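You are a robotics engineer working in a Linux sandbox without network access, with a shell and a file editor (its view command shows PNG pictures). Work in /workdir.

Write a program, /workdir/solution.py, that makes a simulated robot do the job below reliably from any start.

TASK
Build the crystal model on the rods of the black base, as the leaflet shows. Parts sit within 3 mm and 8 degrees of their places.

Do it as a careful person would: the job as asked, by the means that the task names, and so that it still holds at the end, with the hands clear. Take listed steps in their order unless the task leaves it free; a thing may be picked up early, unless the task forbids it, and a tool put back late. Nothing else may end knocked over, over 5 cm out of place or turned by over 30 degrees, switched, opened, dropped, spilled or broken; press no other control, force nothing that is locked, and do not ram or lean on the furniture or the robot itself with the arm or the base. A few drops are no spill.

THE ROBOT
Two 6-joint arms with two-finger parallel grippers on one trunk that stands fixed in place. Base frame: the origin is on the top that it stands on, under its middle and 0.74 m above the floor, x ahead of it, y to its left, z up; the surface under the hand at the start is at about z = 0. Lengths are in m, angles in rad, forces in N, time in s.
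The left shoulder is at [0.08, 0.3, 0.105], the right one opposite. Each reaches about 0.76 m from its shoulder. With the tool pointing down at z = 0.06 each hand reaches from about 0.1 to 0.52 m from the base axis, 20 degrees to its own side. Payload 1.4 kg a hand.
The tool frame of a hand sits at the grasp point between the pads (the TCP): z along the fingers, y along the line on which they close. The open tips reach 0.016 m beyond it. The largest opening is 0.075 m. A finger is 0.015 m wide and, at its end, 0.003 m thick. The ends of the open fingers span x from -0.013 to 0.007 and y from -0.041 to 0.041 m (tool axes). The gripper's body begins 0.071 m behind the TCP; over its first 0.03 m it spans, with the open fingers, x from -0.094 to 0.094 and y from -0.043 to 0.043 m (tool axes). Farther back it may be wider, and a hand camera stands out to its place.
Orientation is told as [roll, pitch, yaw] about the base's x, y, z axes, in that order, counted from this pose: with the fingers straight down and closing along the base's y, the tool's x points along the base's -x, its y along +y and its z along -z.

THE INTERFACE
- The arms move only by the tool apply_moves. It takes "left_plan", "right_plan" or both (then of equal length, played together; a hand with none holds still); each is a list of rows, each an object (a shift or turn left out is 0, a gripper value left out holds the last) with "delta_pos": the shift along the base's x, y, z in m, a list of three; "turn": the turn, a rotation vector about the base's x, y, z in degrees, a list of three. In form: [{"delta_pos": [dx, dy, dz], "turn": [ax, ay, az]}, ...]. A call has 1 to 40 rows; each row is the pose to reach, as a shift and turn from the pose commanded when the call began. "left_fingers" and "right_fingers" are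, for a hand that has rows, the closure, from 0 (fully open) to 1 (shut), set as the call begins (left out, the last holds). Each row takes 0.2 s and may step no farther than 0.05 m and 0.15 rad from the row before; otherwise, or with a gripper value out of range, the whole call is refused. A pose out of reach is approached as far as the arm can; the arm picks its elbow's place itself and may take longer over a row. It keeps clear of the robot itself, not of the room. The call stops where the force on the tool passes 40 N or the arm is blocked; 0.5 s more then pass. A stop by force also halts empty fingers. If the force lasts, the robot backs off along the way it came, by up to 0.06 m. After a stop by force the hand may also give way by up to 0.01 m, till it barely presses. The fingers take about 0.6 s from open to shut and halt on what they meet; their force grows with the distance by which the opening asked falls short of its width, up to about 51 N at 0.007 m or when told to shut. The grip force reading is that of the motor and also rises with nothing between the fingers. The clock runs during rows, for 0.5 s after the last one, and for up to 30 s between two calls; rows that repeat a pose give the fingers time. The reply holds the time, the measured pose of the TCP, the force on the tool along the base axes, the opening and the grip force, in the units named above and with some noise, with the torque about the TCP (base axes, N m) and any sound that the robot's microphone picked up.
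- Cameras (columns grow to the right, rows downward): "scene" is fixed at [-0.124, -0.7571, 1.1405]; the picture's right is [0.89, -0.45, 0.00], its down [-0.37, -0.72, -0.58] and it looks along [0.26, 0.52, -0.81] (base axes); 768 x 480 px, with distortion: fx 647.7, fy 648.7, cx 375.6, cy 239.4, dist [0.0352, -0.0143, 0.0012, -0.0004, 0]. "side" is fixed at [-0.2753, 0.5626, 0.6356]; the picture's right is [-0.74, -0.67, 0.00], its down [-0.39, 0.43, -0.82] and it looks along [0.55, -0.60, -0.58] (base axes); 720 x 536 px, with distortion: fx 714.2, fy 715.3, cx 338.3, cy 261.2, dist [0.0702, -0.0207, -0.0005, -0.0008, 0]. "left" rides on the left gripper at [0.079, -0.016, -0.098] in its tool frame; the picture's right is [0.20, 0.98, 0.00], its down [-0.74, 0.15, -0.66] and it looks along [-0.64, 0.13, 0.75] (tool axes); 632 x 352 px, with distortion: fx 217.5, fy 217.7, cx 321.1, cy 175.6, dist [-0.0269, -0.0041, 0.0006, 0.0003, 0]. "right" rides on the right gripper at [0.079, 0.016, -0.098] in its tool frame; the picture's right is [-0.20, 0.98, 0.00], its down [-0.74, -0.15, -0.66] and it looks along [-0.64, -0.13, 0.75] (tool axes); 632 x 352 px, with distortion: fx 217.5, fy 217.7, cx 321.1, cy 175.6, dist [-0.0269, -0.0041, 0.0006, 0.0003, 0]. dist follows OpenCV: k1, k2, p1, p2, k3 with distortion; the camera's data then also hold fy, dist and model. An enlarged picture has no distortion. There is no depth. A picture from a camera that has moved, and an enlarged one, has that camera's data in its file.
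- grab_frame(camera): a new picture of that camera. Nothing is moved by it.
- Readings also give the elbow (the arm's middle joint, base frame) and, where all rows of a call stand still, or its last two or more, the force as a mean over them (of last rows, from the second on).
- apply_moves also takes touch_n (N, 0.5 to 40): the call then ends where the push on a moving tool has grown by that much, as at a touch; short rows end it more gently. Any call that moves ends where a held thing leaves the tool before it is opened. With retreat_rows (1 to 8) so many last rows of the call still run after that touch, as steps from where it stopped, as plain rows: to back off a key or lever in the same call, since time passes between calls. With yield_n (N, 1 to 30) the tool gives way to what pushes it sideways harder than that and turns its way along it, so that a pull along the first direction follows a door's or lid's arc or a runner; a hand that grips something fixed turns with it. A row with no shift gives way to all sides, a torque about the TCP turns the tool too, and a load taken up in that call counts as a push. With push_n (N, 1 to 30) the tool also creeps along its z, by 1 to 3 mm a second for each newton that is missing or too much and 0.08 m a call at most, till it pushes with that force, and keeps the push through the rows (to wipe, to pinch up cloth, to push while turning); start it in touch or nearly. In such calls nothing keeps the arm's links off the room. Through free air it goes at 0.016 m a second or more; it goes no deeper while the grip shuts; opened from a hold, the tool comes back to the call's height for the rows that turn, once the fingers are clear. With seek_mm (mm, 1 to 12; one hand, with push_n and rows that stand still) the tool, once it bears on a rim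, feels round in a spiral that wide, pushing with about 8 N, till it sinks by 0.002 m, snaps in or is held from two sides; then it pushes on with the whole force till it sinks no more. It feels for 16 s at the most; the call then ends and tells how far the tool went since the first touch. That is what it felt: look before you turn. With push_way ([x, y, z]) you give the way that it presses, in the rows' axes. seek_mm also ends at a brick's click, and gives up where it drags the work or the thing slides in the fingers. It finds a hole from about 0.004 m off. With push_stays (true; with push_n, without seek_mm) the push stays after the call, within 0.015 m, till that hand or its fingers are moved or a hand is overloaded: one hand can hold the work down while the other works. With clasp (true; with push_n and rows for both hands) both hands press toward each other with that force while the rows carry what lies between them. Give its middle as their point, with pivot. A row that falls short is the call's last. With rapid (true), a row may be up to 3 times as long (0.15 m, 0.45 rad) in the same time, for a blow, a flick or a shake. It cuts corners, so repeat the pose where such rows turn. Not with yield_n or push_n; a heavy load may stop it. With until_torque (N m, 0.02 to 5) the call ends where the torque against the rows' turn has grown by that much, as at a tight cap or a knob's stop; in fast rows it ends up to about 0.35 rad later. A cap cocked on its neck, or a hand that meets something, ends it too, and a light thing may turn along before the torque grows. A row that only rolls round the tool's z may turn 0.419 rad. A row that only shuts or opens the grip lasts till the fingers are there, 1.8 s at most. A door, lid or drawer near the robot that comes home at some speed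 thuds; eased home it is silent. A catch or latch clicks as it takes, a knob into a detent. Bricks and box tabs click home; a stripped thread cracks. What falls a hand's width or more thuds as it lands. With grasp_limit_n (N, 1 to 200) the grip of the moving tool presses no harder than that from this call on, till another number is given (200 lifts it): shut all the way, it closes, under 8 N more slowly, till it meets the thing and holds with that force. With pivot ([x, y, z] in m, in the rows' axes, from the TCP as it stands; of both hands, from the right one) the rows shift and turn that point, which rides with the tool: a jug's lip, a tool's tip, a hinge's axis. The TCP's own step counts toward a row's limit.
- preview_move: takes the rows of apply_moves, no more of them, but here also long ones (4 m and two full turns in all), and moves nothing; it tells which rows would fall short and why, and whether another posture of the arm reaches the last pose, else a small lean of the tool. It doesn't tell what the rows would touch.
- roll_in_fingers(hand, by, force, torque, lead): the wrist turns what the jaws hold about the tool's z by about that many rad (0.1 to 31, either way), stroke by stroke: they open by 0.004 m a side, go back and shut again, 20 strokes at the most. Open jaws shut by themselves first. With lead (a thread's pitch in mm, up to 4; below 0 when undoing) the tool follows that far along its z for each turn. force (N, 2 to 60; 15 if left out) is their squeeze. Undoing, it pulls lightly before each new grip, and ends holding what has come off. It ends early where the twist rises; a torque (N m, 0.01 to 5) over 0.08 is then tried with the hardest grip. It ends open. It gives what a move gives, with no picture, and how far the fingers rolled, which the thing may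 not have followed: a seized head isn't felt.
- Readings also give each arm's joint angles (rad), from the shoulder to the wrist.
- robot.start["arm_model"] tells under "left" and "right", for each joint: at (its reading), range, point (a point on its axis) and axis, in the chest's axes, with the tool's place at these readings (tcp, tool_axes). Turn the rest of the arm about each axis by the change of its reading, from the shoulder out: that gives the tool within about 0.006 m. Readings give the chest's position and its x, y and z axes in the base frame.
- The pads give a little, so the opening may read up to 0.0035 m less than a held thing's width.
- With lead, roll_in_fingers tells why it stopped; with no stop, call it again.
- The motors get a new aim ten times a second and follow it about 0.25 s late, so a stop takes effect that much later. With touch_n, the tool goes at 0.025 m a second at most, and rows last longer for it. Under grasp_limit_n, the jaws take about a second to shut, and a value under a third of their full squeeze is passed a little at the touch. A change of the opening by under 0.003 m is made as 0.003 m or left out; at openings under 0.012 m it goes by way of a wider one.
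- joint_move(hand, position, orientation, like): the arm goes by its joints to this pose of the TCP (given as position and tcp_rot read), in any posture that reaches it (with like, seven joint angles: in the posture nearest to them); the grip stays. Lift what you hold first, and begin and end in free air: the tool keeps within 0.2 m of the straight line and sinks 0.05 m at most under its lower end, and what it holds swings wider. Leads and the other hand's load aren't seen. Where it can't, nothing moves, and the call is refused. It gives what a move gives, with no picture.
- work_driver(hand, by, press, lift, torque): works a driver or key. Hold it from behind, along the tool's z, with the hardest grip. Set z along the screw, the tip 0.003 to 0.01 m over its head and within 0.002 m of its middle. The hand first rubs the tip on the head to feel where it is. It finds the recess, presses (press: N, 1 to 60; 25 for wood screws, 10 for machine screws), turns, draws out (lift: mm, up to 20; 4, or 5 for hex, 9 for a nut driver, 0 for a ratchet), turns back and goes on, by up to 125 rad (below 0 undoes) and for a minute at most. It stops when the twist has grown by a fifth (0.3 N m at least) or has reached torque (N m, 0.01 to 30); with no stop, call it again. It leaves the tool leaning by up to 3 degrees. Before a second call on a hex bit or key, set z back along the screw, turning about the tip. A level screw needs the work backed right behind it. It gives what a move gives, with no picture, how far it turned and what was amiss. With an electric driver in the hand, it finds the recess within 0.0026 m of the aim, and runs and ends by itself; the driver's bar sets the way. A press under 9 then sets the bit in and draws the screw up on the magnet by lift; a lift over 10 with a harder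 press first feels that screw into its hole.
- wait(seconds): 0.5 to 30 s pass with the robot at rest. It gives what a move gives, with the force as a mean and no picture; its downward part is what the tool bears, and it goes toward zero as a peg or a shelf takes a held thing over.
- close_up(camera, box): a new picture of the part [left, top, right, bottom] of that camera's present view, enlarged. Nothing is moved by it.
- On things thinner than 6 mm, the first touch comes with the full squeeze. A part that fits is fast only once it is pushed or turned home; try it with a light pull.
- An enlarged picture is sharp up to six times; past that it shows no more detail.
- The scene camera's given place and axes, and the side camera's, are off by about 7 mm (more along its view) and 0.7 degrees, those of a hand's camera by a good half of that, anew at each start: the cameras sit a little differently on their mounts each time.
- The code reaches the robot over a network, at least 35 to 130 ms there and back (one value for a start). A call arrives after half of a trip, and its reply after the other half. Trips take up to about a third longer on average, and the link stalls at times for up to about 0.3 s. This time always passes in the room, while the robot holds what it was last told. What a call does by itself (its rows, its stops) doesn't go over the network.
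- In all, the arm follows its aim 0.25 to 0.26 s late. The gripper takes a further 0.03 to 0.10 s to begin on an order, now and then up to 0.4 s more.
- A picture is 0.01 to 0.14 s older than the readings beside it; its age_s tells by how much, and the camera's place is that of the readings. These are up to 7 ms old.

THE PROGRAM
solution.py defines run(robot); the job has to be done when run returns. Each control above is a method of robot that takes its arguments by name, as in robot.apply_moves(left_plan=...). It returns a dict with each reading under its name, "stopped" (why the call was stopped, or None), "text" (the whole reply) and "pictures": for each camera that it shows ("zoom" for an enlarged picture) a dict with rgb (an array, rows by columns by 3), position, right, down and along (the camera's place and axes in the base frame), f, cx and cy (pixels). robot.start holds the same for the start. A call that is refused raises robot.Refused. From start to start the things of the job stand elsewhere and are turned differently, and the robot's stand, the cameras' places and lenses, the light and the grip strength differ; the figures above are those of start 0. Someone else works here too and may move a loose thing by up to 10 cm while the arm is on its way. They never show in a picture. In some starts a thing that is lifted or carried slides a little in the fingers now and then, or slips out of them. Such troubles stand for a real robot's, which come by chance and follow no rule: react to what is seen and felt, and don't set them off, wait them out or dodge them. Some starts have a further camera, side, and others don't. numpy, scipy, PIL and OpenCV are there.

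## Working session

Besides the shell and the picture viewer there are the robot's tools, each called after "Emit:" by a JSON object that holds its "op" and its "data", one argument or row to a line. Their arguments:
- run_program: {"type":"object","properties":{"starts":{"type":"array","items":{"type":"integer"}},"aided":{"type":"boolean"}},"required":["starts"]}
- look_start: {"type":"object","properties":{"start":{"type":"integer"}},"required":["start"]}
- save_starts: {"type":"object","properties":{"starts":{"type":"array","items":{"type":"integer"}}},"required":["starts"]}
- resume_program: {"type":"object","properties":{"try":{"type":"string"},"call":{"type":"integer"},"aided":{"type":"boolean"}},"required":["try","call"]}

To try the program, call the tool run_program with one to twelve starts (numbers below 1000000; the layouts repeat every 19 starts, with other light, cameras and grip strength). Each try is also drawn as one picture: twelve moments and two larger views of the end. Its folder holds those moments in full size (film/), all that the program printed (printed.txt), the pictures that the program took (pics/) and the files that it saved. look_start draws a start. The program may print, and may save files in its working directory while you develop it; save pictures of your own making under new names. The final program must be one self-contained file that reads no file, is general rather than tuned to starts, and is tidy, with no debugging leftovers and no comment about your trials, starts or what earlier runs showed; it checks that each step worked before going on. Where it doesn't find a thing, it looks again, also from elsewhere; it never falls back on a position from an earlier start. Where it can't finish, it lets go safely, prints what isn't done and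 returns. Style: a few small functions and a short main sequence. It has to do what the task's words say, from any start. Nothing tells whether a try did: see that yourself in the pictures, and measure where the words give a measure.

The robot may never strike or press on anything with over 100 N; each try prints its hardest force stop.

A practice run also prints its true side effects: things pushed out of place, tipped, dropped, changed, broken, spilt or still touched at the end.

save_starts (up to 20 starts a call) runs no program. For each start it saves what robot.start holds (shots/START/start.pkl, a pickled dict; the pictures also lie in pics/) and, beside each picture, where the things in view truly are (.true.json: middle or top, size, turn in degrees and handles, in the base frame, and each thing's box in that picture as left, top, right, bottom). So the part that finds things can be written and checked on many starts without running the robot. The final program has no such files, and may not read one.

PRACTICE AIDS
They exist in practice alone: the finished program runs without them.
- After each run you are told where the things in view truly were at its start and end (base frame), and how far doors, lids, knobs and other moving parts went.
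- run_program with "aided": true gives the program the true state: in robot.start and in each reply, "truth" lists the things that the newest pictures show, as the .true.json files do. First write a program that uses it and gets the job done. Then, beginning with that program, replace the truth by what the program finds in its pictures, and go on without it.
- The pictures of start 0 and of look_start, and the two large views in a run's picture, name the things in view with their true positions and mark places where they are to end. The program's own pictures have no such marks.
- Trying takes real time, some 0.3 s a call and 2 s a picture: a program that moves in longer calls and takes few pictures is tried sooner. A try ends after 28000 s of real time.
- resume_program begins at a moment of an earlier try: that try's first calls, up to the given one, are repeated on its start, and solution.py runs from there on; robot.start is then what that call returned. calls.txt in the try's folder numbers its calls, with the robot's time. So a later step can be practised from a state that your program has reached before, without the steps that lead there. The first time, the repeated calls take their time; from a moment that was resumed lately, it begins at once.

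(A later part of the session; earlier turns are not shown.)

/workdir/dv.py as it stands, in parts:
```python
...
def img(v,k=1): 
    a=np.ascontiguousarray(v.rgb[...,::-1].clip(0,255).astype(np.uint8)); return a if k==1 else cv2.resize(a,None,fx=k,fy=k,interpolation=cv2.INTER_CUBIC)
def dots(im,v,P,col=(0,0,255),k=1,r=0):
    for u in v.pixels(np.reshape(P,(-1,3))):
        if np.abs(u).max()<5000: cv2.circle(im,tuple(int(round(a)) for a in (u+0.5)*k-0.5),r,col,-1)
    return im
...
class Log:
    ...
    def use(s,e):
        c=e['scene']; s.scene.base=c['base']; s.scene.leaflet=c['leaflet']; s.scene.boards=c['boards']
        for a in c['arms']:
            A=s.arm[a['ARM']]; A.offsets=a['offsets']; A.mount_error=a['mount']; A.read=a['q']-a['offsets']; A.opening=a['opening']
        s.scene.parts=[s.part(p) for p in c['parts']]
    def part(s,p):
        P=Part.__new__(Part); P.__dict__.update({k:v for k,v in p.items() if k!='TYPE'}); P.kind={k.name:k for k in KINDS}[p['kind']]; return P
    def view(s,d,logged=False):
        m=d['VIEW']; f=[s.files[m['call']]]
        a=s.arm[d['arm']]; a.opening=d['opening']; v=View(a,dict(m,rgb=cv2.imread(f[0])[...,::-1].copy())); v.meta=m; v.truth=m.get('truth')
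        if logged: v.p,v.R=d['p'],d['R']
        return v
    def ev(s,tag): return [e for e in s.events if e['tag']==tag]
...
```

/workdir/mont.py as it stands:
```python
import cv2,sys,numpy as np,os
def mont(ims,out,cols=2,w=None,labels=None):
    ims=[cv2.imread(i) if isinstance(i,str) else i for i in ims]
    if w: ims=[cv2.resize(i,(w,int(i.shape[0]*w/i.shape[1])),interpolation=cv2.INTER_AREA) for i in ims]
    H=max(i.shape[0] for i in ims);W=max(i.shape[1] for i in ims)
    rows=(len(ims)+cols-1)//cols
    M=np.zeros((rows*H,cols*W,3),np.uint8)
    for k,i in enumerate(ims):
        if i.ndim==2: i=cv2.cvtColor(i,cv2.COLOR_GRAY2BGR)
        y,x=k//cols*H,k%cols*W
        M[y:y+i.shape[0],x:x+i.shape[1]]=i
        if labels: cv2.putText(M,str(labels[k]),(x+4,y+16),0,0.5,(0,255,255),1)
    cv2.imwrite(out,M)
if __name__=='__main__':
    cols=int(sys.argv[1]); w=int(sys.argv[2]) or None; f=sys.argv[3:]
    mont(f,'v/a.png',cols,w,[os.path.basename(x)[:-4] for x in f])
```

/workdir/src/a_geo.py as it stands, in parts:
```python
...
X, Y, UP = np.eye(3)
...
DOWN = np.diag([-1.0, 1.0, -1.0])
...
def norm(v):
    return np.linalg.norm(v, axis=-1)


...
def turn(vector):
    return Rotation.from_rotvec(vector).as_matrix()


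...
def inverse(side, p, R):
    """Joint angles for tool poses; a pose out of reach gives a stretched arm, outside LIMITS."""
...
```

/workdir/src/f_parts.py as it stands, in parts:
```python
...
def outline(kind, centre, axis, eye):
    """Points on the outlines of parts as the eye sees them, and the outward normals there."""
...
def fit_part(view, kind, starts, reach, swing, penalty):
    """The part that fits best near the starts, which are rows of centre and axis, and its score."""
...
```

View /workdir/start0/pics/000_scene.png

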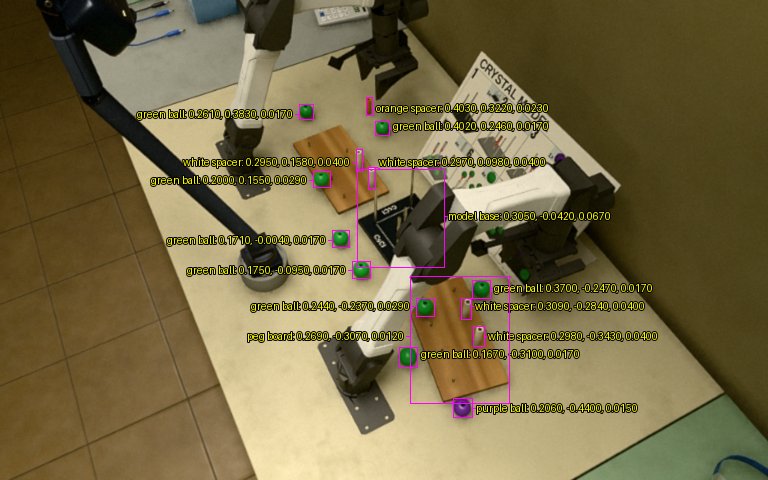

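```bash
cd /workdir && grep -v " sink " runs/010_start35/out.txt | cut -c1-170 | tail -42; ls v | head -50; grep -n "MISSED\|lowered" runs/010_start30/out.txt
```

```text
[108 205s cpu26 real282] inspect green ball 0.87 [ 0.49  -0.012  0.022] (array([ 0.4936, -0.0138,  0.0148]), array([0.0187, 0.0204, 0.9996]))
[110 208s cpu26 real286] inspect green ball 0.85 [ 0.488 -0.216  0.022] (array([ 0.4945, -0.2172,  0.0162]), array([0.0082, 0.003 , 1.    ]))
[112 212s cpu28 real292] inspect white spacer 0.67 [0.478  0.28   0.0405] (array([0.4775, 0.2822, 0.0415]), array([-0.0027, -0.0081,  1.    ]))
[114 214s cpu28 real296] inspect white spacer 0.6 [0.474  0.34   0.0405] (array([0.4753, 0.3434, 0.0408]), array([ 0.0045, -0.0084,  1.    ]))
[116 216s cpu29 real298] inspect white spacer 0.59 [ 0.434  -0.164   0.0405] (array([ 0.4361, -0.1615,  0.0391]), array([0.0018, 0.0096, 1.    ]))
[118 218s cpu29 real301] inspect white spacer 0.5 [ 0.444  -0.1     0.0285] (array([ 0.4368, -0.1036,  0.0394]), array([-0.0007,  0.006 ,  1.    ]))
[122 225s cpu30 real309] pick orange spacer left at [0.428  0.3062 0.0348] seen [ 1.5592 -3.6205 -1.8341] True lean 20.0
[129 234s cpu30 real317] gripped 0.0118 [ 0.0279 -0.5809 -0.7555]
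[134 238s cpu30 real326] thread orange spacer 0 cost 0.03 heading -30.0 depth 0.073 of 0.076
[138 251s cpu31 real345] watcher 68 elev 21.0 cos -0.01 dist 0.261
[140 252s cpu31 real349]    view left rod [ 0.0433 -0.0447  0.0383] part [ 1.3467  0.073  -1.2978] [0.83 0.51 0.  ]
[141 252s cpu31 real351]    view right rod [0.1039 0.3879 0.9403] part [-0.6057  0.5535  0.861 ] [0.74 0.29 0.  ]
[141 252s cpu31 real351] gauge change [ 0.4535 -0.8115  0.1808] tilt 1.2 tip [ 0.4554 -0.2073 -0.1477] held [ 2.0594  0.5241 15.1759]
[168 276s cpu31 real390] lowered False [  0.3901  -1.1059 -72.5589]
[180 292s cpu33 real412] pick purple ball left at [0.4931 0.1817 0.0151] seen [0.8001 1.4254 0.5126] True lean 20.0
[187 300s cpu33 real422] gripped 0.0314 [-0.3529  0.4942 -1.3493]
[189 303s cpu33 real427] thread purple ball 0 cost 0.0 heading -30.0 depth 0.029 of 0.029
[192 311s cpu34 real440] watcher 55 elev 24.0 cos -0.01 dist 0.258
[194 312s cpu34 real442]    view left rod [ 0.1284 -0.2541  0.2697] part [ 0.8894 -0.3158 -0.3237] [0.79 0.71 0.37]
[195 312s cpu35 real444]    view right rod [-2.1753 -0.2737 -2.143 ] part [-2.3723 -0.1769 -2.8273] [0.69 0.35 0.13]
[195 312s cpu35 real444] gauge change [ 0.1189 -0.2967  0.4316] tilt 1.6 tip [ 0.226  -0.2927  0.5995] held [-3.1601  0.0555  5.8072]
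[211 327s cpu35 real466] lowered True [  0.0809  -0.2477 -28.9674]
[223 344s cpu38 real492] pick green ball right at [ 0.3885 -0.245   0.0287] seen [-0.8141 -1.5067 -1.8018] True lean 30.0
[226 349s cpu38 real497] gripped 0.034 [-1.1767 -0.7264 -1.3482]
[228 351s cpu38 real502] thread green ball 3 cost 0.37 heading 50.0 depth 0.085 of 0.121
[231 360s cpu38 real516] watcher 113 elev 20.0 cos -0.35 dist 0.323
[236 364s cpu39 real522]    view right rod [0.0837 0.4698 0.6043] part [-0.0422 -0.3137 -1.1286] [0.7  0.67 0.26]
[237 364s cpu39 real524]    view left rod [-1.0243  0.5473 -2.1544] part [-0.6788  1.0338 -3.8561] [0.65 0.47 0.2 ]
[237 364s cpu39 real524] gauge change [-0.591   0.1086  2.0291] tilt 0.0 tip [-0.7775 -0.3412  0.9849] held [-1.7006 -0.1545  6.4927]
[257 382s cpu39 real556] lowered False [ -0.2581  -0.601  -58.2179]
[269 401s cpu42 real585] pick green ball left at [0.3064 0.4121 0.0188] seen [-0.7053  1.316  -0.9237] True lean 30.0
[273 407s cpu42 real592] gripped 0.0337 [-0.8091  0.7031 -0.572 ]
[275 410s cpu42 real597] thread green ball 4 cost 0.39 heading -40.0 depth 0.086 of 0.121
[278 422s cpu43 real617] watcher 145 elev 22.0 cos -0.2 dist 0.261
[281 423s cpu43 real621]    view left rod [0.9485 0.5899 0.705 ] part [-0.0802  0.2569 -1.3986] [0.66 0.67 0.26]
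[282 423s cpu44 real624]    view right rod [1.2052 0.0947 1.1704] part [ 0.1339 -0.6797 -1.8682] [0.65 0.48 0.22]
[282 423s cpu44 real624] gauge change [0.9233 0.4034 2.6758] tilt 0.0 tip [0.5802 0.8304 1.4054] held [-0.3596  0.1121  6.8755]
[286 427s cpu44 real630]    view left rod [ 0.5799  0.9943 -0.0465] part [ 0.2639  0.1045 -0.0488] [0.66 0.66 0.28]
[287 427s cpu44 real633]    view right rod [ 0.741  -0.393  -0.2378] part [ 0.4991 -0.5358 -1.0484] [0.65 0.46 0.23]
[287 427s cpu44 real633] gauge change [0.4915 0.7798 0.2672] tilt 0.0 tip [1.2004 1.8006 1.6889] held [-0.3486  0.3405  6.8479]
[312 449s cpu44 real675] lowered True [  0.0514  -0.0892 -87.7194]
[319 453s cpu45 real684] end
004_start24.png
004_start32.png
a.png
b.png
cal.pkl
m0.png
m12.png
m16.png
m4.png
m8.png
side.png
43:[171 273s cpu33 real386] lowered False [  0.6383   0.0726 -38.0703]
67:[222 325s cpu37 real468] lowered False [ -0.5879  -0.0134 -25.4968]
87:[266 374s cpu41 real545] lowered False [  0.1847  -0.5293 -14.7186]
112:[319 427s cpu47 real646] lowered False [ -0.4205  -0.7463 -18.4824]
```

```bash
cd /workdir && cat runs/010_start22/out.txt | cut -c1-200; cat runs/010_start22/printed.txt | head -40; cat runs/010_start28/printed.txt | head -60
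```

```text
[90 160s cpu27 real240] Traceback (most recent call last):
  File "solution.py", line 1296, in run
    try: main(PX)
         ~~~~^^^^
  File "solution.py", line 1302, in main
    get_ready(scene)
    ~~~~~~~~~^^^^^^^
  File "solution.py", line 1244, in get_ready
    views = calibrate_on_base(scene)
  File "solution.py", line 566, in calibrate_on_base
    raise Trouble(f"the {arm.name} camera could not make out the base")
<run_path>.Trouble: the right camera could not make out the base

[90 160s cpu27 real240] end
Traceback (most recent call last):
  File "solution.py", line 1296, in run
    try: main(PX)
         ~~~~^^^^
  File "solution.py", line 1302, in main
    get_ready(scene)
    ~~~~~~~~~^^^^^^^
  File "solution.py", line 1244, in get_ready
    views = calibrate_on_base(scene)
  File "solution.py", line 566, in calibrate_on_base
    raise Trouble(f"the {arm.name} camera could not make out the base")
<run_path>.Trouble: the right camera could not make out the base
```

```bash
cd /workdir && cat > t11.py <<'E'
from dv import *
L=Log(sys.argv[1]); a,b=int(sys.argv[2]),int(sys.argv[3])
cmd={}
for n,s in ('left',1),('right',-1):
    R=Rotation.from_euler('xyz',L.start[n+'_tcp_rot']).as_matrix()@DOWN
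    cmd[n]=(np.array(L.start[n+'_position']),R)
np.set_printoptions(precision=2,suppress=True,linewidth=220)
last={}
for k,name,kw,r in L.calls:
    if name!='apply_moves': continue
    for n,s in ('left',1),('right',-1):
        if n+'_plan' in kw:
            row=kw[n+'_plan'][-1]; p,R=cmd[n]; cmd[n]=(p+row['delta_pos'],turn(np.radians(row['turn']))@R)
            qc=inverse(s,*cmd[n]); q=inverse(s,np.array(r[n+'_position']),Rotation.from_euler('xyz',r[n+'_tcp_rot']).as_matrix()@DOWN)
            if a<=k<=b and n in last:
                f=lambda v:' '.join('%6.1f'%x for x in v)
                print(k,n[0],'%.1f'%r['time_s'],len(kw[n+'_plan']),'dcmd',f((qc-last[n][0])*1000),'| dq',f((q-last[n][1])*1000),'| lag',f((q-qc)*1000),'| F',f(r[n+'_ft_force']))
            last[n]=qc,q
E
python3 t11.py 010_start28 140 172; python3 t11.py 010_start28 244 310; python3 - <<'E'
import pickle
d=pickle.load(open('/workdir/runs/010_start28/log.pkl','rb'))
print(d['calls'][152][3]['text'])
E
```

```text
140 l 243.7 1 dcmd   -3.9    2.0   32.9  -17.6    3.1    3.0 | dq   -2.3    8.1   10.2   -0.1    1.5   -1.2 | lag    8.3  -11.2    6.8   -7.6   -9.0   -8.4 | F    3.2   -1.1    1.3
141 r 246.7 11 dcmd  715.3  -90.5  443.3 -370.7  536.0   55.6 | dq  706.1 -101.8  436.1 -350.4  521.2   45.6 | lag   -7.7    4.8  -13.2   20.3   -9.8   -1.8 | F    3.1   -1.7    2.1
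142 l 247.5 1 dcmd   -1.7  -11.9   48.4  -37.5    1.6    4.2 | dq   -3.6    0.4   39.4  -24.9    1.0    1.7 | lag    6.4    1.1   -2.2    5.0   -9.6  -10.9 | F    2.9   -1.8    1.3
143 l 248.2 1 dcmd    1.9  -11.9    8.3  -12.3    0.7    2.4 | dq   -1.3   -5.3   18.0  -17.6    6.9    3.8 | lag    3.2    7.7    7.5   -0.3   -3.4   -9.5 | F    1.0   -0.6    0.2
144 l 249.0 1 dcmd    3.2   -6.5  -10.0    5.4   -6.2   -1.4 | dq    1.1   -1.4   -1.6    0.7   -2.7    2.7 | lag    1.1   12.7   15.8   -5.0    0.0   -5.5 | F    0.5    0.9   -1.5
145 l 249.8 1 dcmd    2.1   -5.1   -8.3    4.7   -3.5   -4.0 | dq   -0.1   -2.5  -15.4    6.9   -0.4   -0.2 | lag   -1.1   15.3    8.6   -2.7    3.0   -1.6 | F    3.8   -2.6    0.7
148 l 251.3 1 dcmd   -1.2   11.8   -5.2    7.4    6.8   -3.8 | dq   -0.3    2.4   -5.1    5.8    3.0    0.3 | lag   -0.2    5.9    8.7   -4.2   -0.7    2.6 | F    1.7   -2.0    1.3
149 l 252.1 1 dcmd   -0.9    9.5   -0.9    2.3    3.8   -4.2 | dq   -0.4    2.4   -0.1   -1.2    2.1    0.4 | lag    0.4   -1.2    9.5   -7.8   -2.4    7.1 | F    1.1   -1.4    0.6
150 l 252.8 1 dcmd   -0.6    5.7    5.4   -1.4    1.7   -4.5 | dq    3.8   -3.8    9.1   -2.0   -2.9   -6.2 | lag    4.7  -10.7   13.2   -8.4   -7.0    5.5 | F    2.1   -2.2    0.9
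151 l 253.6 1 dcmd   -4.3    8.5    1.4   -3.4    4.6    1.6 | dq   -4.9    2.2    3.2   -4.3    2.3    0.9 | lag    4.1  -17.1   15.0   -9.4   -9.3    4.7 | F    2.9   -2.4    2.8
152 l 254.4 1 dcmd    0.6    4.2    8.6   -7.3    2.3    0.8 | dq    2.4    7.2   -1.2    1.5    6.0   -3.9 | lag    5.9  -14.1    5.2   -0.6   -5.6    0.1 | F   -5.2    5.7   -4.1
153 l 255.1 1 dcmd   -1.8   -6.6   27.2  -22.6   -3.7    4.6 | dq   -2.5    5.3   19.8  -19.2    1.1    3.4 | lag    5.2   -2.2   -2.3    2.8   -0.8   -1.2 | F    0.5   -1.0    0.5
154 l 255.9 1 dcmd    0.7  -17.4   37.3  -27.7   -4.8    1.3 | dq   -1.7   -0.5   29.0  -20.5   -0.9   -1.1 | lag    2.8   14.8  -10.6   10.0    3.1   -3.6 | F    4.3   -3.6    2.2
155 l 256.7 1 dcmd    2.4  -23.4   48.2  -40.7   -3.9    2.4 | dq    1.5  -24.3   56.8  -47.8   -3.4    2.0 | lag    1.9   13.9   -1.9    2.9    3.6   -3.9 | F    3.5   -4.0    1.1
156 l 257.4 1 dcmd    0.9   -1.7   10.8   -9.7   -0.6    0.3 | dq    0.1   -0.0   10.4   -8.3   -0.9   -1.9 | lag    1.1   15.6   -2.3    4.3    3.3   -6.2 | F    3.1   -3.9    1.0
157 l 258.2 1 dcmd    0.8   -3.3   13.7  -13.1    0.4    2.3 | dq    1.4    1.2    6.1   -5.3    0.2    0.6 | lag    1.7   20.1   -9.9   12.1    3.1   -7.8 | F    4.0   -4.1    1.3
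158 l 259.0 1 dcmd   -0.6   -7.9   37.2  -34.0    0.2    1.6 | dq   -0.7  -13.8   41.1  -37.6    0.7    5.0 | lag    1.6   14.2   -6.0    8.5    3.6   -4.4 | F    6.0   -6.0    2.6
159 l 259.8 1 dcmd    0.1    4.2   16.3  -14.9   -0.5   -3.4 | dq   -2.0    0.2   11.5  -10.6   -0.4   -0.9 | lag   -0.5   10.1  -10.9   12.9    3.7   -1.9 | F    0.6    0.3   -0.2
160 l 260.5 1 dcmd    2.1    3.0   18.3  -16.8   -0.1   -2.5 | dq    3.3   -0.8   31.5  -28.7    0.2    0.7 | lag    0.7    6.2    2.3    1.0    4.0    1.3 | F    3.0   -3.7    1.9
161 l 261.3 1 dcmd   -1.2    2.2   20.0  -19.6   -0.3   -3.2 | dq   -3.0    0.1   22.7  -22.8    2.4    0.9 | lag   -1.2    4.2    5.1   -2.2    6.6    5.4 | F    2.3   -2.9    1.9
162 l 262.1 1 dcmd    1.8    1.5   21.0  -20.0   -2.7   -4.1 | dq    1.1    2.2   12.3  -12.3   -1.9   -6.5 | lag   -1.8    4.9   -3.7    5.5    7.4    3.0 | F   -0.2    1.4    0.2
163 l 262.8 1 dcmd    0.7   -0.7   24.9  -23.9   -0.7    2.4 | dq    2.8   -1.8   32.7  -31.1   -2.5    1.1 | lag    0.3    3.8    4.1   -1.6    5.6    1.7 | F    3.6   -3.0    1.6
164 l 263.6 1 dcmd   -2.1    1.9   20.7  -22.2    1.8    1.3 | dq   -1.2    4.2   19.4  -21.6    1.6   -0.7 | lag    1.1    6.2    2.8   -1.0    5.4   -0.2 | F    3.1   -2.6    1.2
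165 l 264.4 1 dcmd   -0.9   -0.9   25.5  -26.3    0.2    2.0 | dq   -0.0   -1.5   15.4  -16.0    0.1   -0.0 | lag    2.0    5.6   -7.2    9.3    5.3   -2.2 | F    2.3   -1.6    0.0
166 l 265.1 1 dcmd   -0.9    1.6   21.3  -22.5    0.1    2.0 | dq   -0.3    0.6   25.7  -26.3    0.1    0.3 | lag    2.5    4.7   -2.9    5.6    5.4   -3.8 | F    1.4   -2.1    1.4
167 l 265.9 1 dcmd   -0.5    3.5   18.3  -21.4   -0.1    1.7 | dq   -1.7    0.3   19.4  -21.7   -0.0   -0.3 | lag    1.3    1.5   -1.8    5.3    5.4   -5.8 | F    3.1   -2.1    1.4
168 l 266.7 1 dcmd    1.2    5.5   14.9  -18.0   -0.0    2.0 | dq    2.4   -0.9   25.0  -26.3   -1.3    1.5 | lag    2.5   -4.8    8.4   -3.0    4.2   -6.4 | F   -1.6    2.1   -1.3
169 l 267.5 1 dcmd   -1.2    9.1    5.7  -10.3    1.2    0.5 | dq   -1.2    2.1    1.2   -4.2    1.7   -0.7 | lag    2.5  -11.8    3.9    3.2    4.7   -7.6 | F    0.1   -1.4    1.6
170 l 268.2 1 dcmd    0.0    7.0    4.5   -6.1   -0.5    1.3 | dq   -0.2    1.5    6.8   -8.3    0.1    0.1 | lag    2.3  -17.3    6.2    1.0    5.3   -8.7 | F   -0.4    0.0    1.2
171 l 269.0 1 dcmd    0.2    5.5   -2.4    2.2   -0.6    1.1 | dq    0.7    3.2    0.4   -0.8   -0.8    3.1 | lag    2.9  -19.6    9.0   -2.0    5.0   -6.8 | F   -2.5    2.4    1.1
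244 l 349.3 10 dcmd -663.7  254.6 -573.4  300.2   72.9  122.6 | dq -664.4  222.6 -555.4  283.4   82.8  132.9 | lag    0.7  -21.1   32.4  -18.5    9.8    8.1 | F   -2.1    2.4   -2.4
245 l 350.1 1 dcmd   -2.2   14.8   -0.4   -3.2   -8.8   -4.3 | dq   -0.5    8.5   -2.2   -0.4   -8.5   -3.3 | lag    2.4  -27.4   30.7  -15.6   10.1    9.0 | F   -0.8    1.0   -1.3
246 r 353.7 14 dcmd  947.5  110.9  133.1 -518.5  558.2  297.1 | dq  937.9  103.3  125.7 -500.5  545.0  285.1 | lag   -6.4  -11.2    1.4    8.3   -7.7   -5.2 | F   -1.2   -0.3    0.8
247 l 354.5 1 dcmd   -1.7    0.8   26.5  -22.1   -0.3   -0.9 | dq   -1.5   13.8    2.4   -4.1   -1.2    0.7 | lag    2.6  -14.4    6.5    2.4    9.2   10.6 | F   -2.3    1.2   -1.3
250 l 356.1 1 dcmd   -0.0  -19.8   48.6  -35.7    0.8   -1.7 | dq   -1.5   -0.0   46.6  -28.4    0.7   -2.2 | lag    1.2    5.4    4.5    9.7    9.1   10.1 | F    2.4   -1.1    1.0
251 l 356.8 1 dcmd    1.4  -30.7   62.8  -57.2    0.1    0.6 | dq    0.7  -19.7   59.2  -56.4   -1.4   -0.6 | lag    0.5   16.4    0.9   10.6    7.7    8.9 | F    5.7   -3.6    2.7
252 l 357.6 1 dcmd    0.7  -13.8   23.0  -17.5    1.4    1.2 | dq    0.5  -11.4   18.0  -15.7    1.0    0.1 | lag    0.3   18.8   -4.1   12.3    7.3    7.8 | F    3.9   -3.8    2.5
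253 l 358.5 1 dcmd    0.2   -2.0    2.6    0.3    0.5    1.1 | dq   -0.2   -8.6   10.8   -6.1   -1.3   -1.4 | lag   -0.1   12.1    4.1    5.9    5.5    5.4 | F    6.1   -4.8    2.8
254 l 359.2 1 dcmd    0.3    7.3  -12.4    9.9    1.8    2.4 | dq    0.8   -0.8    2.0   -1.3    0.6    1.0 | lag    0.4    4.0   18.4   -5.2    4.3    3.9 | F    2.7   -2.7    2.7
255 l 360.0 1 dcmd   -0.5    6.4   -3.0    1.5    1.2    1.4 | dq    0.9    1.7   -2.0    2.2    0.8    0.9 | lag    1.7   -0.6   19.4   -4.5    3.9    3.4 | F    0.9   -0.9    1.3
256 l 360.8 1 dcmd   -1.3    4.4    0.5   -1.9    0.4    0.6 | dq   -2.6   -1.6    2.7   -3.2    1.6   -0.3 | lag    0.5   -6.7   21.5   -5.8    5.1    2.6 | F   -4.2    4.9   -3.4
257 l 361.6 1 dcmd    1.2    6.1   -2.6    1.6   -1.2    0.8 | dq    1.8    1.2   -2.5    1.4   -1.9    0.1 | lag    1.1  -11.6   21.7   -6.0    4.4    1.9 | F   -1.9    2.7   -1.6
260 l 362.7 2 dcmd   -0.6   24.0 -105.7   86.7    0.7    0.7 | dq   -1.8   20.1 -115.1   84.9    1.1    0.4 | lag   -0.2  -15.6   12.3   -7.8    4.8    1.6 | F   -4.3    5.0   -2.6
261 l 363.6 1 dcmd    1.2    3.1   10.9    1.2   -0.3    0.3 | dq    2.6    7.4    0.4    4.7   -3.8   -2.1 | lag    1.2  -11.3    1.8   -4.2    1.3   -0.7 | F    0.6    1.4   -0.1
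262 l 364.3 1 dcmd   -1.4   -4.3   10.5   -3.6    3.5    2.3 | dq   -1.8    1.5   -1.8    1.9    3.1    1.5 | lag    0.7   -5.4  -10.5    1.3    1.0   -1.5 | F   -1.6    0.9   -0.1
263 l 365.1 1 dcmd    0.5   -5.8   12.3   -5.5    0.3    0.8 | dq    1.0   -2.1   15.5   -3.3   -0.6    0.3 | lag    1.2   -1.7   -7.4    3.6    0.1   -2.0 | F    1.5   -1.1    1.4
264 l 365.9 1 dcmd   -0.5   -3.6   -3.4   -2.2    0.9    0.5 | dq    1.0   -0.5   16.5   -8.9   -0.9   -1.2 | lag    2.7    1.4   12.5   -3.1   -1.7   -3.8 | F    3.9   -2.6    1.7
267 l 367.5 1 dcmd    2.2   -2.4  -27.0   13.4    0.1   -1.5 | dq    1.8    0.2  -17.7   10.4    0.5    0.5 | lag    2.4    3.9   21.8   -6.1   -1.3   -1.8 | F   -2.0    1.4   -2.6
268 l 368.2 1 dcmd    0.3   -2.7   -9.1    2.9   -0.4   -2.0 | dq    0.9    1.0  -25.1    7.0    0.1    0.2 | lag    2.9    7.6    5.8   -2.0   -0.8    0.4 | F   -2.7    0.9   -1.5
269 l 369.1 1 dcmd   -0.5   -3.9   16.4   -4.3   -0.5   -2.2 | dq   -4.1   -1.4   15.2   -3.7    0.9   -0.4 | lag   -0.7   10.1    4.5   -1.4    0.6    2.1 | F   -1.9    0.4   -1.0
270 l 369.9 1 dcmd    3.6   -2.4    1.1   -0.4   -1.4   -1.8 | dq    3.1   -0.2   -0.9    1.0    0.5    0.8 | lag   -1.2   12.3    2.5    0.0    2.5    4.7 | F    1.1    0.0    0.0
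275 l 372.3 1 dcmd    3.0   -8.1   29.1  -22.5   -3.1   -4.7 | dq    1.5   -5.7   27.1  -18.0   -2.5   -1.5 | lag   -2.7   14.6    0.5    4.5    3.0    7.9 | F    3.1   -3.2    1.7
276 l 373.1 1 dcmd    1.4   -7.4   28.9  -26.3   -0.5   -3.2 | dq   -0.1   -7.9   26.0  -18.8    2.2   -7.5 | lag   -4.2   14.1   -2.4   12.0    5.8    3.6 | F    3.8   -3.0    2.5
277 l 373.8 1 dcmd    1.5   -2.7   21.7  -23.0   -2.7    4.3 | dq    0.7    2.1   11.0  -18.1   -0.8    1.4 | lag   -5.0   19.0  -13.1   17.0    7.7    0.7 | F    1.8   -2.6    2.6
278 l 374.7 1 dcmd    0.8   -6.1   18.7  -11.7   -1.9    2.9 | dq   -0.7   -2.6   18.7  -11.3    0.4    2.9 | lag   -6.5   22.4  -13.1   17.3   10.1    0.7 | F    1.3   -1.5    0.1
279 l 375.6 1 dcmd    1.5   -6.4   18.9  -16.4   -2.4    0.1 | dq    2.3  -11.3   25.0  -20.2   -5.8    0.1 | lag   -5.7   17.5   -7.0   13.5    6.7    0.6 | F    6.1   -5.2    2.9
280 l 376.4 1 dcmd   -0.8    3.8    1.4   -2.6    3.4   -0.0 | dq   -0.2   -2.4   10.7  -10.5    1.0    2.0 | lag   -5.1   11.3    2.2    5.6    4.3    2.7 | F    2.4   -3.3    0.9
281 l 377.1 1 dcmd   -0.6    5.0   -1.1    0.9    2.4   -2.0 | dq    0.6   -2.0    6.0   -6.7   -1.7   -2.1 | lag   -3.9    4.2    9.3   -2.1    0.2    2.6 | F    3.3   -3.2    2.0
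282 l 377.9 1 dcmd   -1.2    6.7   -4.4    5.3    4.1    0.0 | dq    0.0    1.1   -0.4    0.2    1.1   -0.1 | lag   -2.6   -1.4   13.4   -7.2   -2.8    2.5 | F    1.4   -1.3    0.1
283 l 378.7 1 dcmd   -1.3    5.3   -2.1    3.4    3.0    0.1 | dq   -1.0    0.7    1.1   -1.0    2.6    0.8 | lag   -2.4   -6.1   16.5  -11.6   -3.2    3.2 | F   -0.3   -0.8   -1.0
284 l 379.5 1 dcmd   -0.3    4.3   -0.2    1.9    0.4   -0.7 | dq   -2.4   -0.3    3.3   -2.2    0.8    1.1 | lag   -4.5  -10.6   20.0  -15.7   -2.8    5.0 | F   -3.3    3.0   -3.1
285 l 380.2 1 dcmd    2.1    4.1    0.4    0.7   -0.4   -1.8 | dq    1.9    2.0   -2.5    0.6   -0.5   -0.8 | lag   -4.7  -12.8   17.1  -15.8   -2.9    6.1 | F   -1.4   -0.5   -0.2
288 l 381.4 2 dcmd    0.2   24.7 -124.0  104.3    0.1   -1.0 | dq    1.7   12.1 -106.0   96.0   -0.7   -1.6 | lag   -3.2  -25.3   35.1  -24.1   -3.7    5.5 | F   -2.4    2.0   -2.9
289 l 382.1 1 dcmd   -1.5   11.8  -16.7    7.7    0.8    0.6 | dq   -0.6   25.8  -39.3   25.6   -0.6   -0.2 | lag   -2.2  -11.2   12.5   -6.2   -5.1    4.7 | F   -5.3    2.7   -3.5
292 l 383.7 1 dcmd    0.3  -20.3   50.0  -38.9    0.8   -0.3 | dq    1.4    0.1   23.5  -16.3   -2.1   -1.6 | lag   -1.2    9.2  -14.0   16.4   -7.9    3.5 | F    1.8   -2.7    1.1
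293 l 384.5 1 dcmd   -1.0  -27.0   62.0  -51.5    2.8    1.2 | dq   -0.4  -12.4   66.3  -55.2    1.1    2.1 | lag   -0.6   23.8   -9.7   12.7   -9.6    4.3 | F    5.8   -5.2    1.9
294 l 385.2 1 dcmd   -0.6  -21.0   36.1  -30.3    1.7   -0.9 | dq   -1.4  -31.5   43.3  -33.3    4.7   -1.0 | lag   -1.3   13.3   -2.4    9.7   -6.6    4.3 | F    3.8   -2.9    2.8
295 l 386.0 1 dcmd    0.7   12.8  -20.8   14.3   -3.0    0.1 | dq    1.0   -0.1    2.2   -1.9   -0.5   -0.9 | lag   -1.0    0.4   20.6   -6.5   -4.2    3.3 | F   -0.7    0.3   -1.1
296 l 386.8 1 dcmd   -0.3   12.5  -20.4   14.0   -2.4    1.0 | dq   -3.1    0.1  -20.5   13.2    0.9    1.3 | lag   -3.8  -12.0   20.4   -7.3   -0.8    3.7 | F   -5.1    4.5   -4.1
297 l 387.6 1 dcmd    2.8   17.4  -30.0   26.0   -3.4   -0.4 | dq    3.5   10.3  -27.0   20.0   -2.4    0.2 | lag   -3.1  -19.1   23.4  -13.3    0.1    4.3 | F   -5.2    2.6   -3.8
298 l 388.3 1 dcmd   -0.7    9.7  -17.7   18.1   -0.9   -0.6 | dq   -0.9   13.8  -23.6   20.8    1.5    0.1 | lag   -3.3  -15.0   17.5  -10.6    2.4    5.0 | F   -3.0    1.2   -1.6
299 l 389.1 1 dcmd    0.2   -4.3    6.8   -3.3   -2.4   -0.7 | dq   -0.2    0.4   -1.0    0.6    0.1    0.2 | lag   -3.6  -10.3    9.7   -6.8    4.9    5.9 | F   -3.5    1.9   -2.4
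300 l 389.9 1 dcmd    0.4   -6.7   18.5  -12.6   -2.5   -0.9 | dq   -0.1   -1.2    1.7   -2.5   -0.1    0.2 | lag   -4.1   -4.8   -7.1    3.3    7.3    7.0 | F    0.9   -0.8    1.3
301 l 390.7 1 dcmd    0.5   -5.3   15.8   -9.2   -2.4   -1.1 | dq   -0.3    0.1    5.7   -0.5   -1.0   -2.6 | lag   -4.9    0.6  -17.1   12.0    8.7    5.5 | F   -1.1    0.0   -0.2
302 l 391.4 1 dcmd    0.8   -7.1   20.1  -17.0   -1.4    1.5 | dq    1.3    0.5   25.3  -15.3   -3.2   -0.9 | lag   -4.4    8.2  -12.0   13.7    6.9    3.1 | F    2.2   -1.9    2.1
303 l 392.2 1 dcmd   -0.5  -13.7   32.9  -33.7    1.8    2.4 | dq    0.0  -13.6   49.2  -49.4   -2.9   -0.1 | lag   -3.9    8.3    4.3   -2.0    2.3    0.6 | F    3.6   -2.8    1.8
304 l 393.0 1 dcmd   -0.5   -4.2   14.4  -10.8    4.6    2.5 | dq    0.3    0.8    9.0   -7.7   -0.5    0.4 | lag   -3.0   13.4   -1.1    1.1   -2.8   -1.4 | F    3.5   -3.1    0.8
305 l 393.8 1 dcmd   -0.9   -6.6   18.5  -14.6    5.1    2.0 | dq   -2.1   -9.2   22.7  -21.0    2.5    2.3 | lag   -4.3   10.8    3.1   -5.3   -5.5   -1.1 | F    5.5   -3.6    3.0
306 l 394.5 1 dcmd    1.3    1.7    3.9   -0.9    2.6   -0.2 | dq    1.3    1.1    7.2   -5.3    0.1   -0.4 | lag   -4.2   10.3    6.4   -9.8   -8.0   -1.3 | F    2.9   -1.7    0.7
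307 l 395.3 1 dcmd   -0.0   -2.5   27.1  -22.8    2.5    0.2 | dq    1.1   -7.0   23.2  -21.2   -0.5    0.2 | lag   -3.1    5.8    2.5   -8.1  -11.0   -1.3 | F    1.6   -0.2   -0.6
308 l 396.1 1 dcmd   -1.2    3.5   16.6  -13.4    3.0    0.0 | dq   -0.1    0.6   19.5  -18.1    0.2   -0.0 | lag   -2.0    2.9    5.5  -12.8  -13.8   -1.4 | F    3.2   -2.3    1.6
309 l 396.9 1 dcmd   -1.0    1.4   20.3  -17.0    2.8    0.0 | dq   -0.6    0.2    6.9   -7.1    0.3    0.5 | lag   -1.5    1.7   -7.9   -3.0  -16.3   -0.9 | F    2.4   -2.1    1.1
time_s: 255.1
left_position: [0.3714, -0.0514, 0.135]
left_tcp_rot: [-0.049, -0.395, -0.783]
left_ft_force: [0.5, -1.0, 0.5]
left_wrist_torque: [0.01, 0.02, 0.01]
left_opening: 0.0122
left_finger_force: 20.8
left_joint angles: [0.831, 0.604, 0.0, 1.004, 1.138, 1.539, 0.044]
left_elbow: [0.1749, 0.1751, 0.3219]
right_position: [0.3418, -0.212, 0.1714]
right_tcp_rot: [0.538, -0.543, 0.005]
right_ft_force: [2.0, -0.9, 1.1]
right_wrist_torque: [-0.01, 0.06, -0.04]
right_opening: 0.075
right_finger_force: 0.0
right_joint angles: [0.01, -0.244, 0.0, 1.981, 0.859, 1.037, 0.005]
right_elbow: [0.0159, -0.3, 0.3611]
left joints allow a turn about the tool's z of: [2.094, -2.094]
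chest position: [0.0001, -0.0001, 0.105]
chest axes: [[1.0, 0.0, 0.0], [0.0, 1.0, 0.0], [0.0, 0.0, 1.0]]
```

```bash
cd /workdir && ls runs/002_start6/pics | head -40; ls runs/003_start6/pics | head -60; cat mont.py; cat build.sh
```

```text
000_left.json
000_left.png
000_right.json
000_right.png
000_scene.json
000_scene.png
000_side.json
000_side.png
001_zoom.json
001_zoom.png
002_zoom.json
002_zoom.png
003_zoom.json
003_zoom.png
004_zoom.json
004_zoom.png
005_zoom.json
005_zoom.png
006_zoom.json
006_zoom.png
000_left.json
000_left.png
000_right.json
000_right.png
000_scene.json
000_scene.png
000_side.json
000_side.png
003_left.json
003_left.png
004_zoom.json
004_zoom.png
029_left.json
029_left.png
030_zoom.json
030_zoom.png
import cv2,sys,numpy as np,os
def mont(ims,out,cols=2,w=None,labels=None):
    ims=[cv2.imread(i) if isinstance(i,str) else i for i in ims]
    if w: ims=[cv2.resize(i,(w,int(i.shape[0]*w/i.shape[1])),interpolation=cv2.INTER_AREA) for i in ims]
    H=max(i.shape[0] for i in ims);W=max(i.shape[1] for i in ims)
    rows=(len(ims)+cols-1)//cols
    M=np.zeros((rows*H,cols*W,3),np.uint8)
    for k,i in enumerate(ims):
        if i.ndim==2: i=cv2.cvtColor(i,cv2.COLOR_GRAY2BGR)
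        y,x=k//cols*H,k%cols*W
        M[y:y+i.shape[0],x:x+i.shape[1]]=i
        if labels: cv2.putText(M,str(labels[k]),(x+4,y+16),0,0.5,(0,255,255),1)
    cv2.imwrite(out,M)
if __name__=='__main__':
    cols=int(sys.argv[1]); w=int(sys.argv[2]) or None; f=sys.argv[3:]
    mont(f,'v/a.png',cols,w,[os.path.basename(x)[:-4] for x in f])
#!/bin/sh
cd /workdir && cat src/[a-y]_*.py src/z_dev.py $1 > solution.py && python3 -c "import solution"
```

View /workdir/runs/010_start35/film.png

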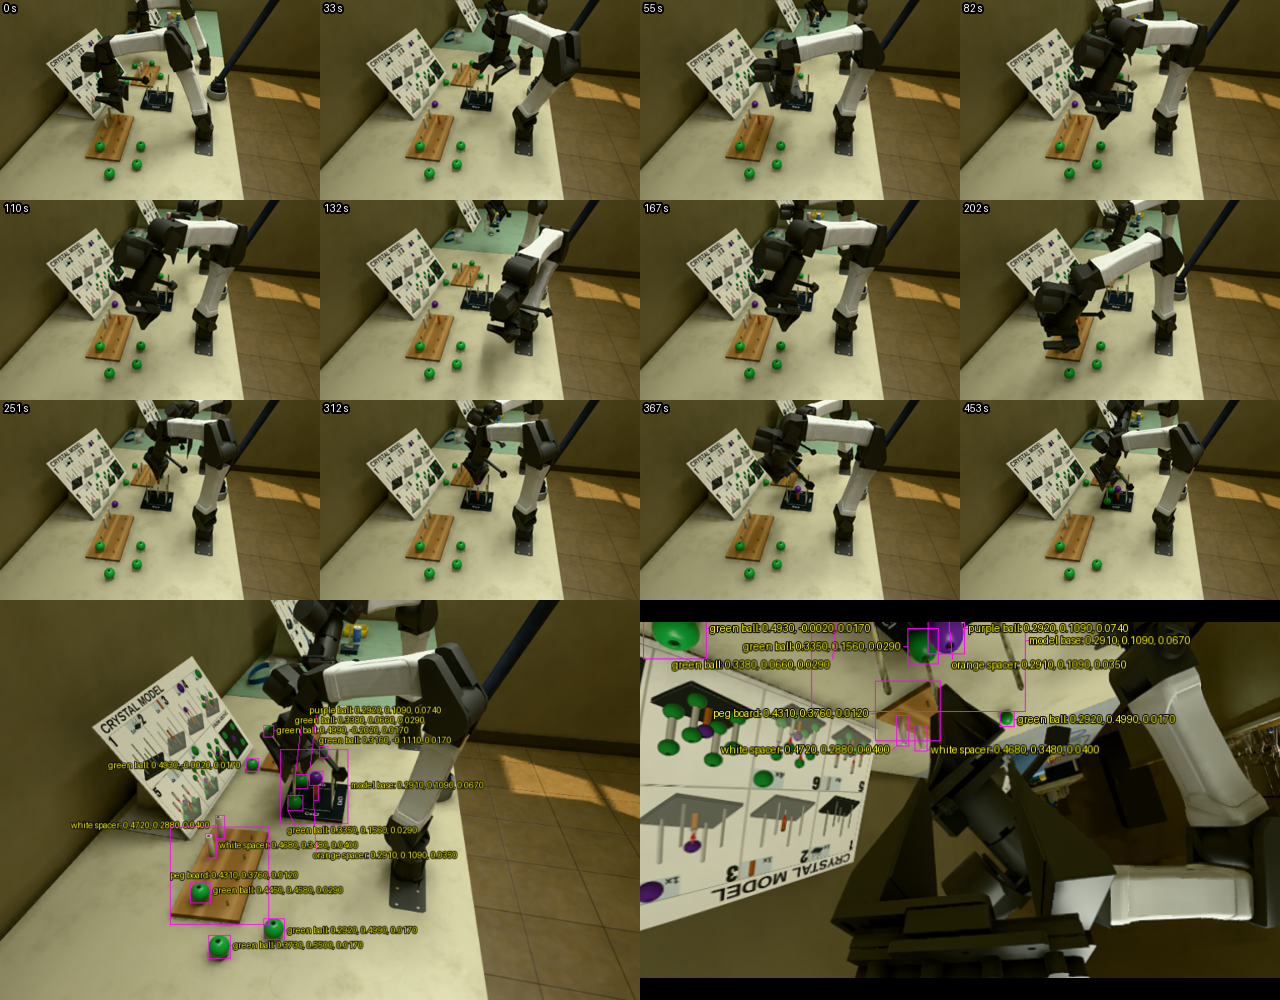

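```bash
cd /workdir && cat > t12.py <<'E'
from dv import *
ims=[]
for run in sys.argv[1:]:
    L=Log(run)
    for e in L.ev('done'):
        L.use(e); part=L.part(e['part']); out=[]
        for d in e['views']:
            v=L.view(d,True)
            def sc(c):
                s,val=fit_part(v,part.kind,np.r_[c,UP][None],0.004,0.0,lambda cc,a: 15*np.maximum(norm(cc-c)-0.003,0))
                return s,val
            s,val=sc(part.centre)
            negs=[sc(part.centre+o)[1] for o in ([0.03,0,0],[0,0.03,0],[-0.03,0,0],[0,-0.03,0])]
            im=img(v); dots(im,v,outline(part.kind,s.centre[None],s.axis[None],v.p)[0],r=1)
            cv2.putText(im,'%.2f neg %.2f'%(val,max(negs)),(5,30),0,1,(0,255,255),2)
            ims.append(im); out.append('%.2f (%.2f)'%(val,max(negs)))
        print(run,part.kind.name,part.rod,*out)
mont(ims[:24],'v/a.png',4,400)
E
python3 t12.py 010_start28 010_start30 010_start35
```

```text
010_start28 orange spacer 0 0.58 (0.40) 0.60 (0.31)
010_start28 purple ball 0 0.75 (0.28) 0.79 (0.24)
010_start28 green ball 4 0.71 (0.24) 0.00 (0.09)
010_start28 green ball 3 0.71 (0.21) 0.55 (0.23)
010_start30 orange spacer 0 0.41 (0.33) 0.59 (0.34)
010_start30 purple ball 0 0.72 (0.31) 0.79 (0.27)
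010_start30 green ball 3 0.74 (0.27) 0.29 (0.11)
010_start30 green ball 4 0.70 (0.32) 0.00 (0.04)
010_start35 orange spacer 0 0.56 (0.24) 0.65 (0.37)
010_start35 purple ball 0 0.78 (0.24) 0.79 (0.43)
010_start35 green ball 3 0.73 (0.24) 0.57 (0.26)
010_start35 green ball 4 0.72 (0.18) 0.68 (0.26)
```

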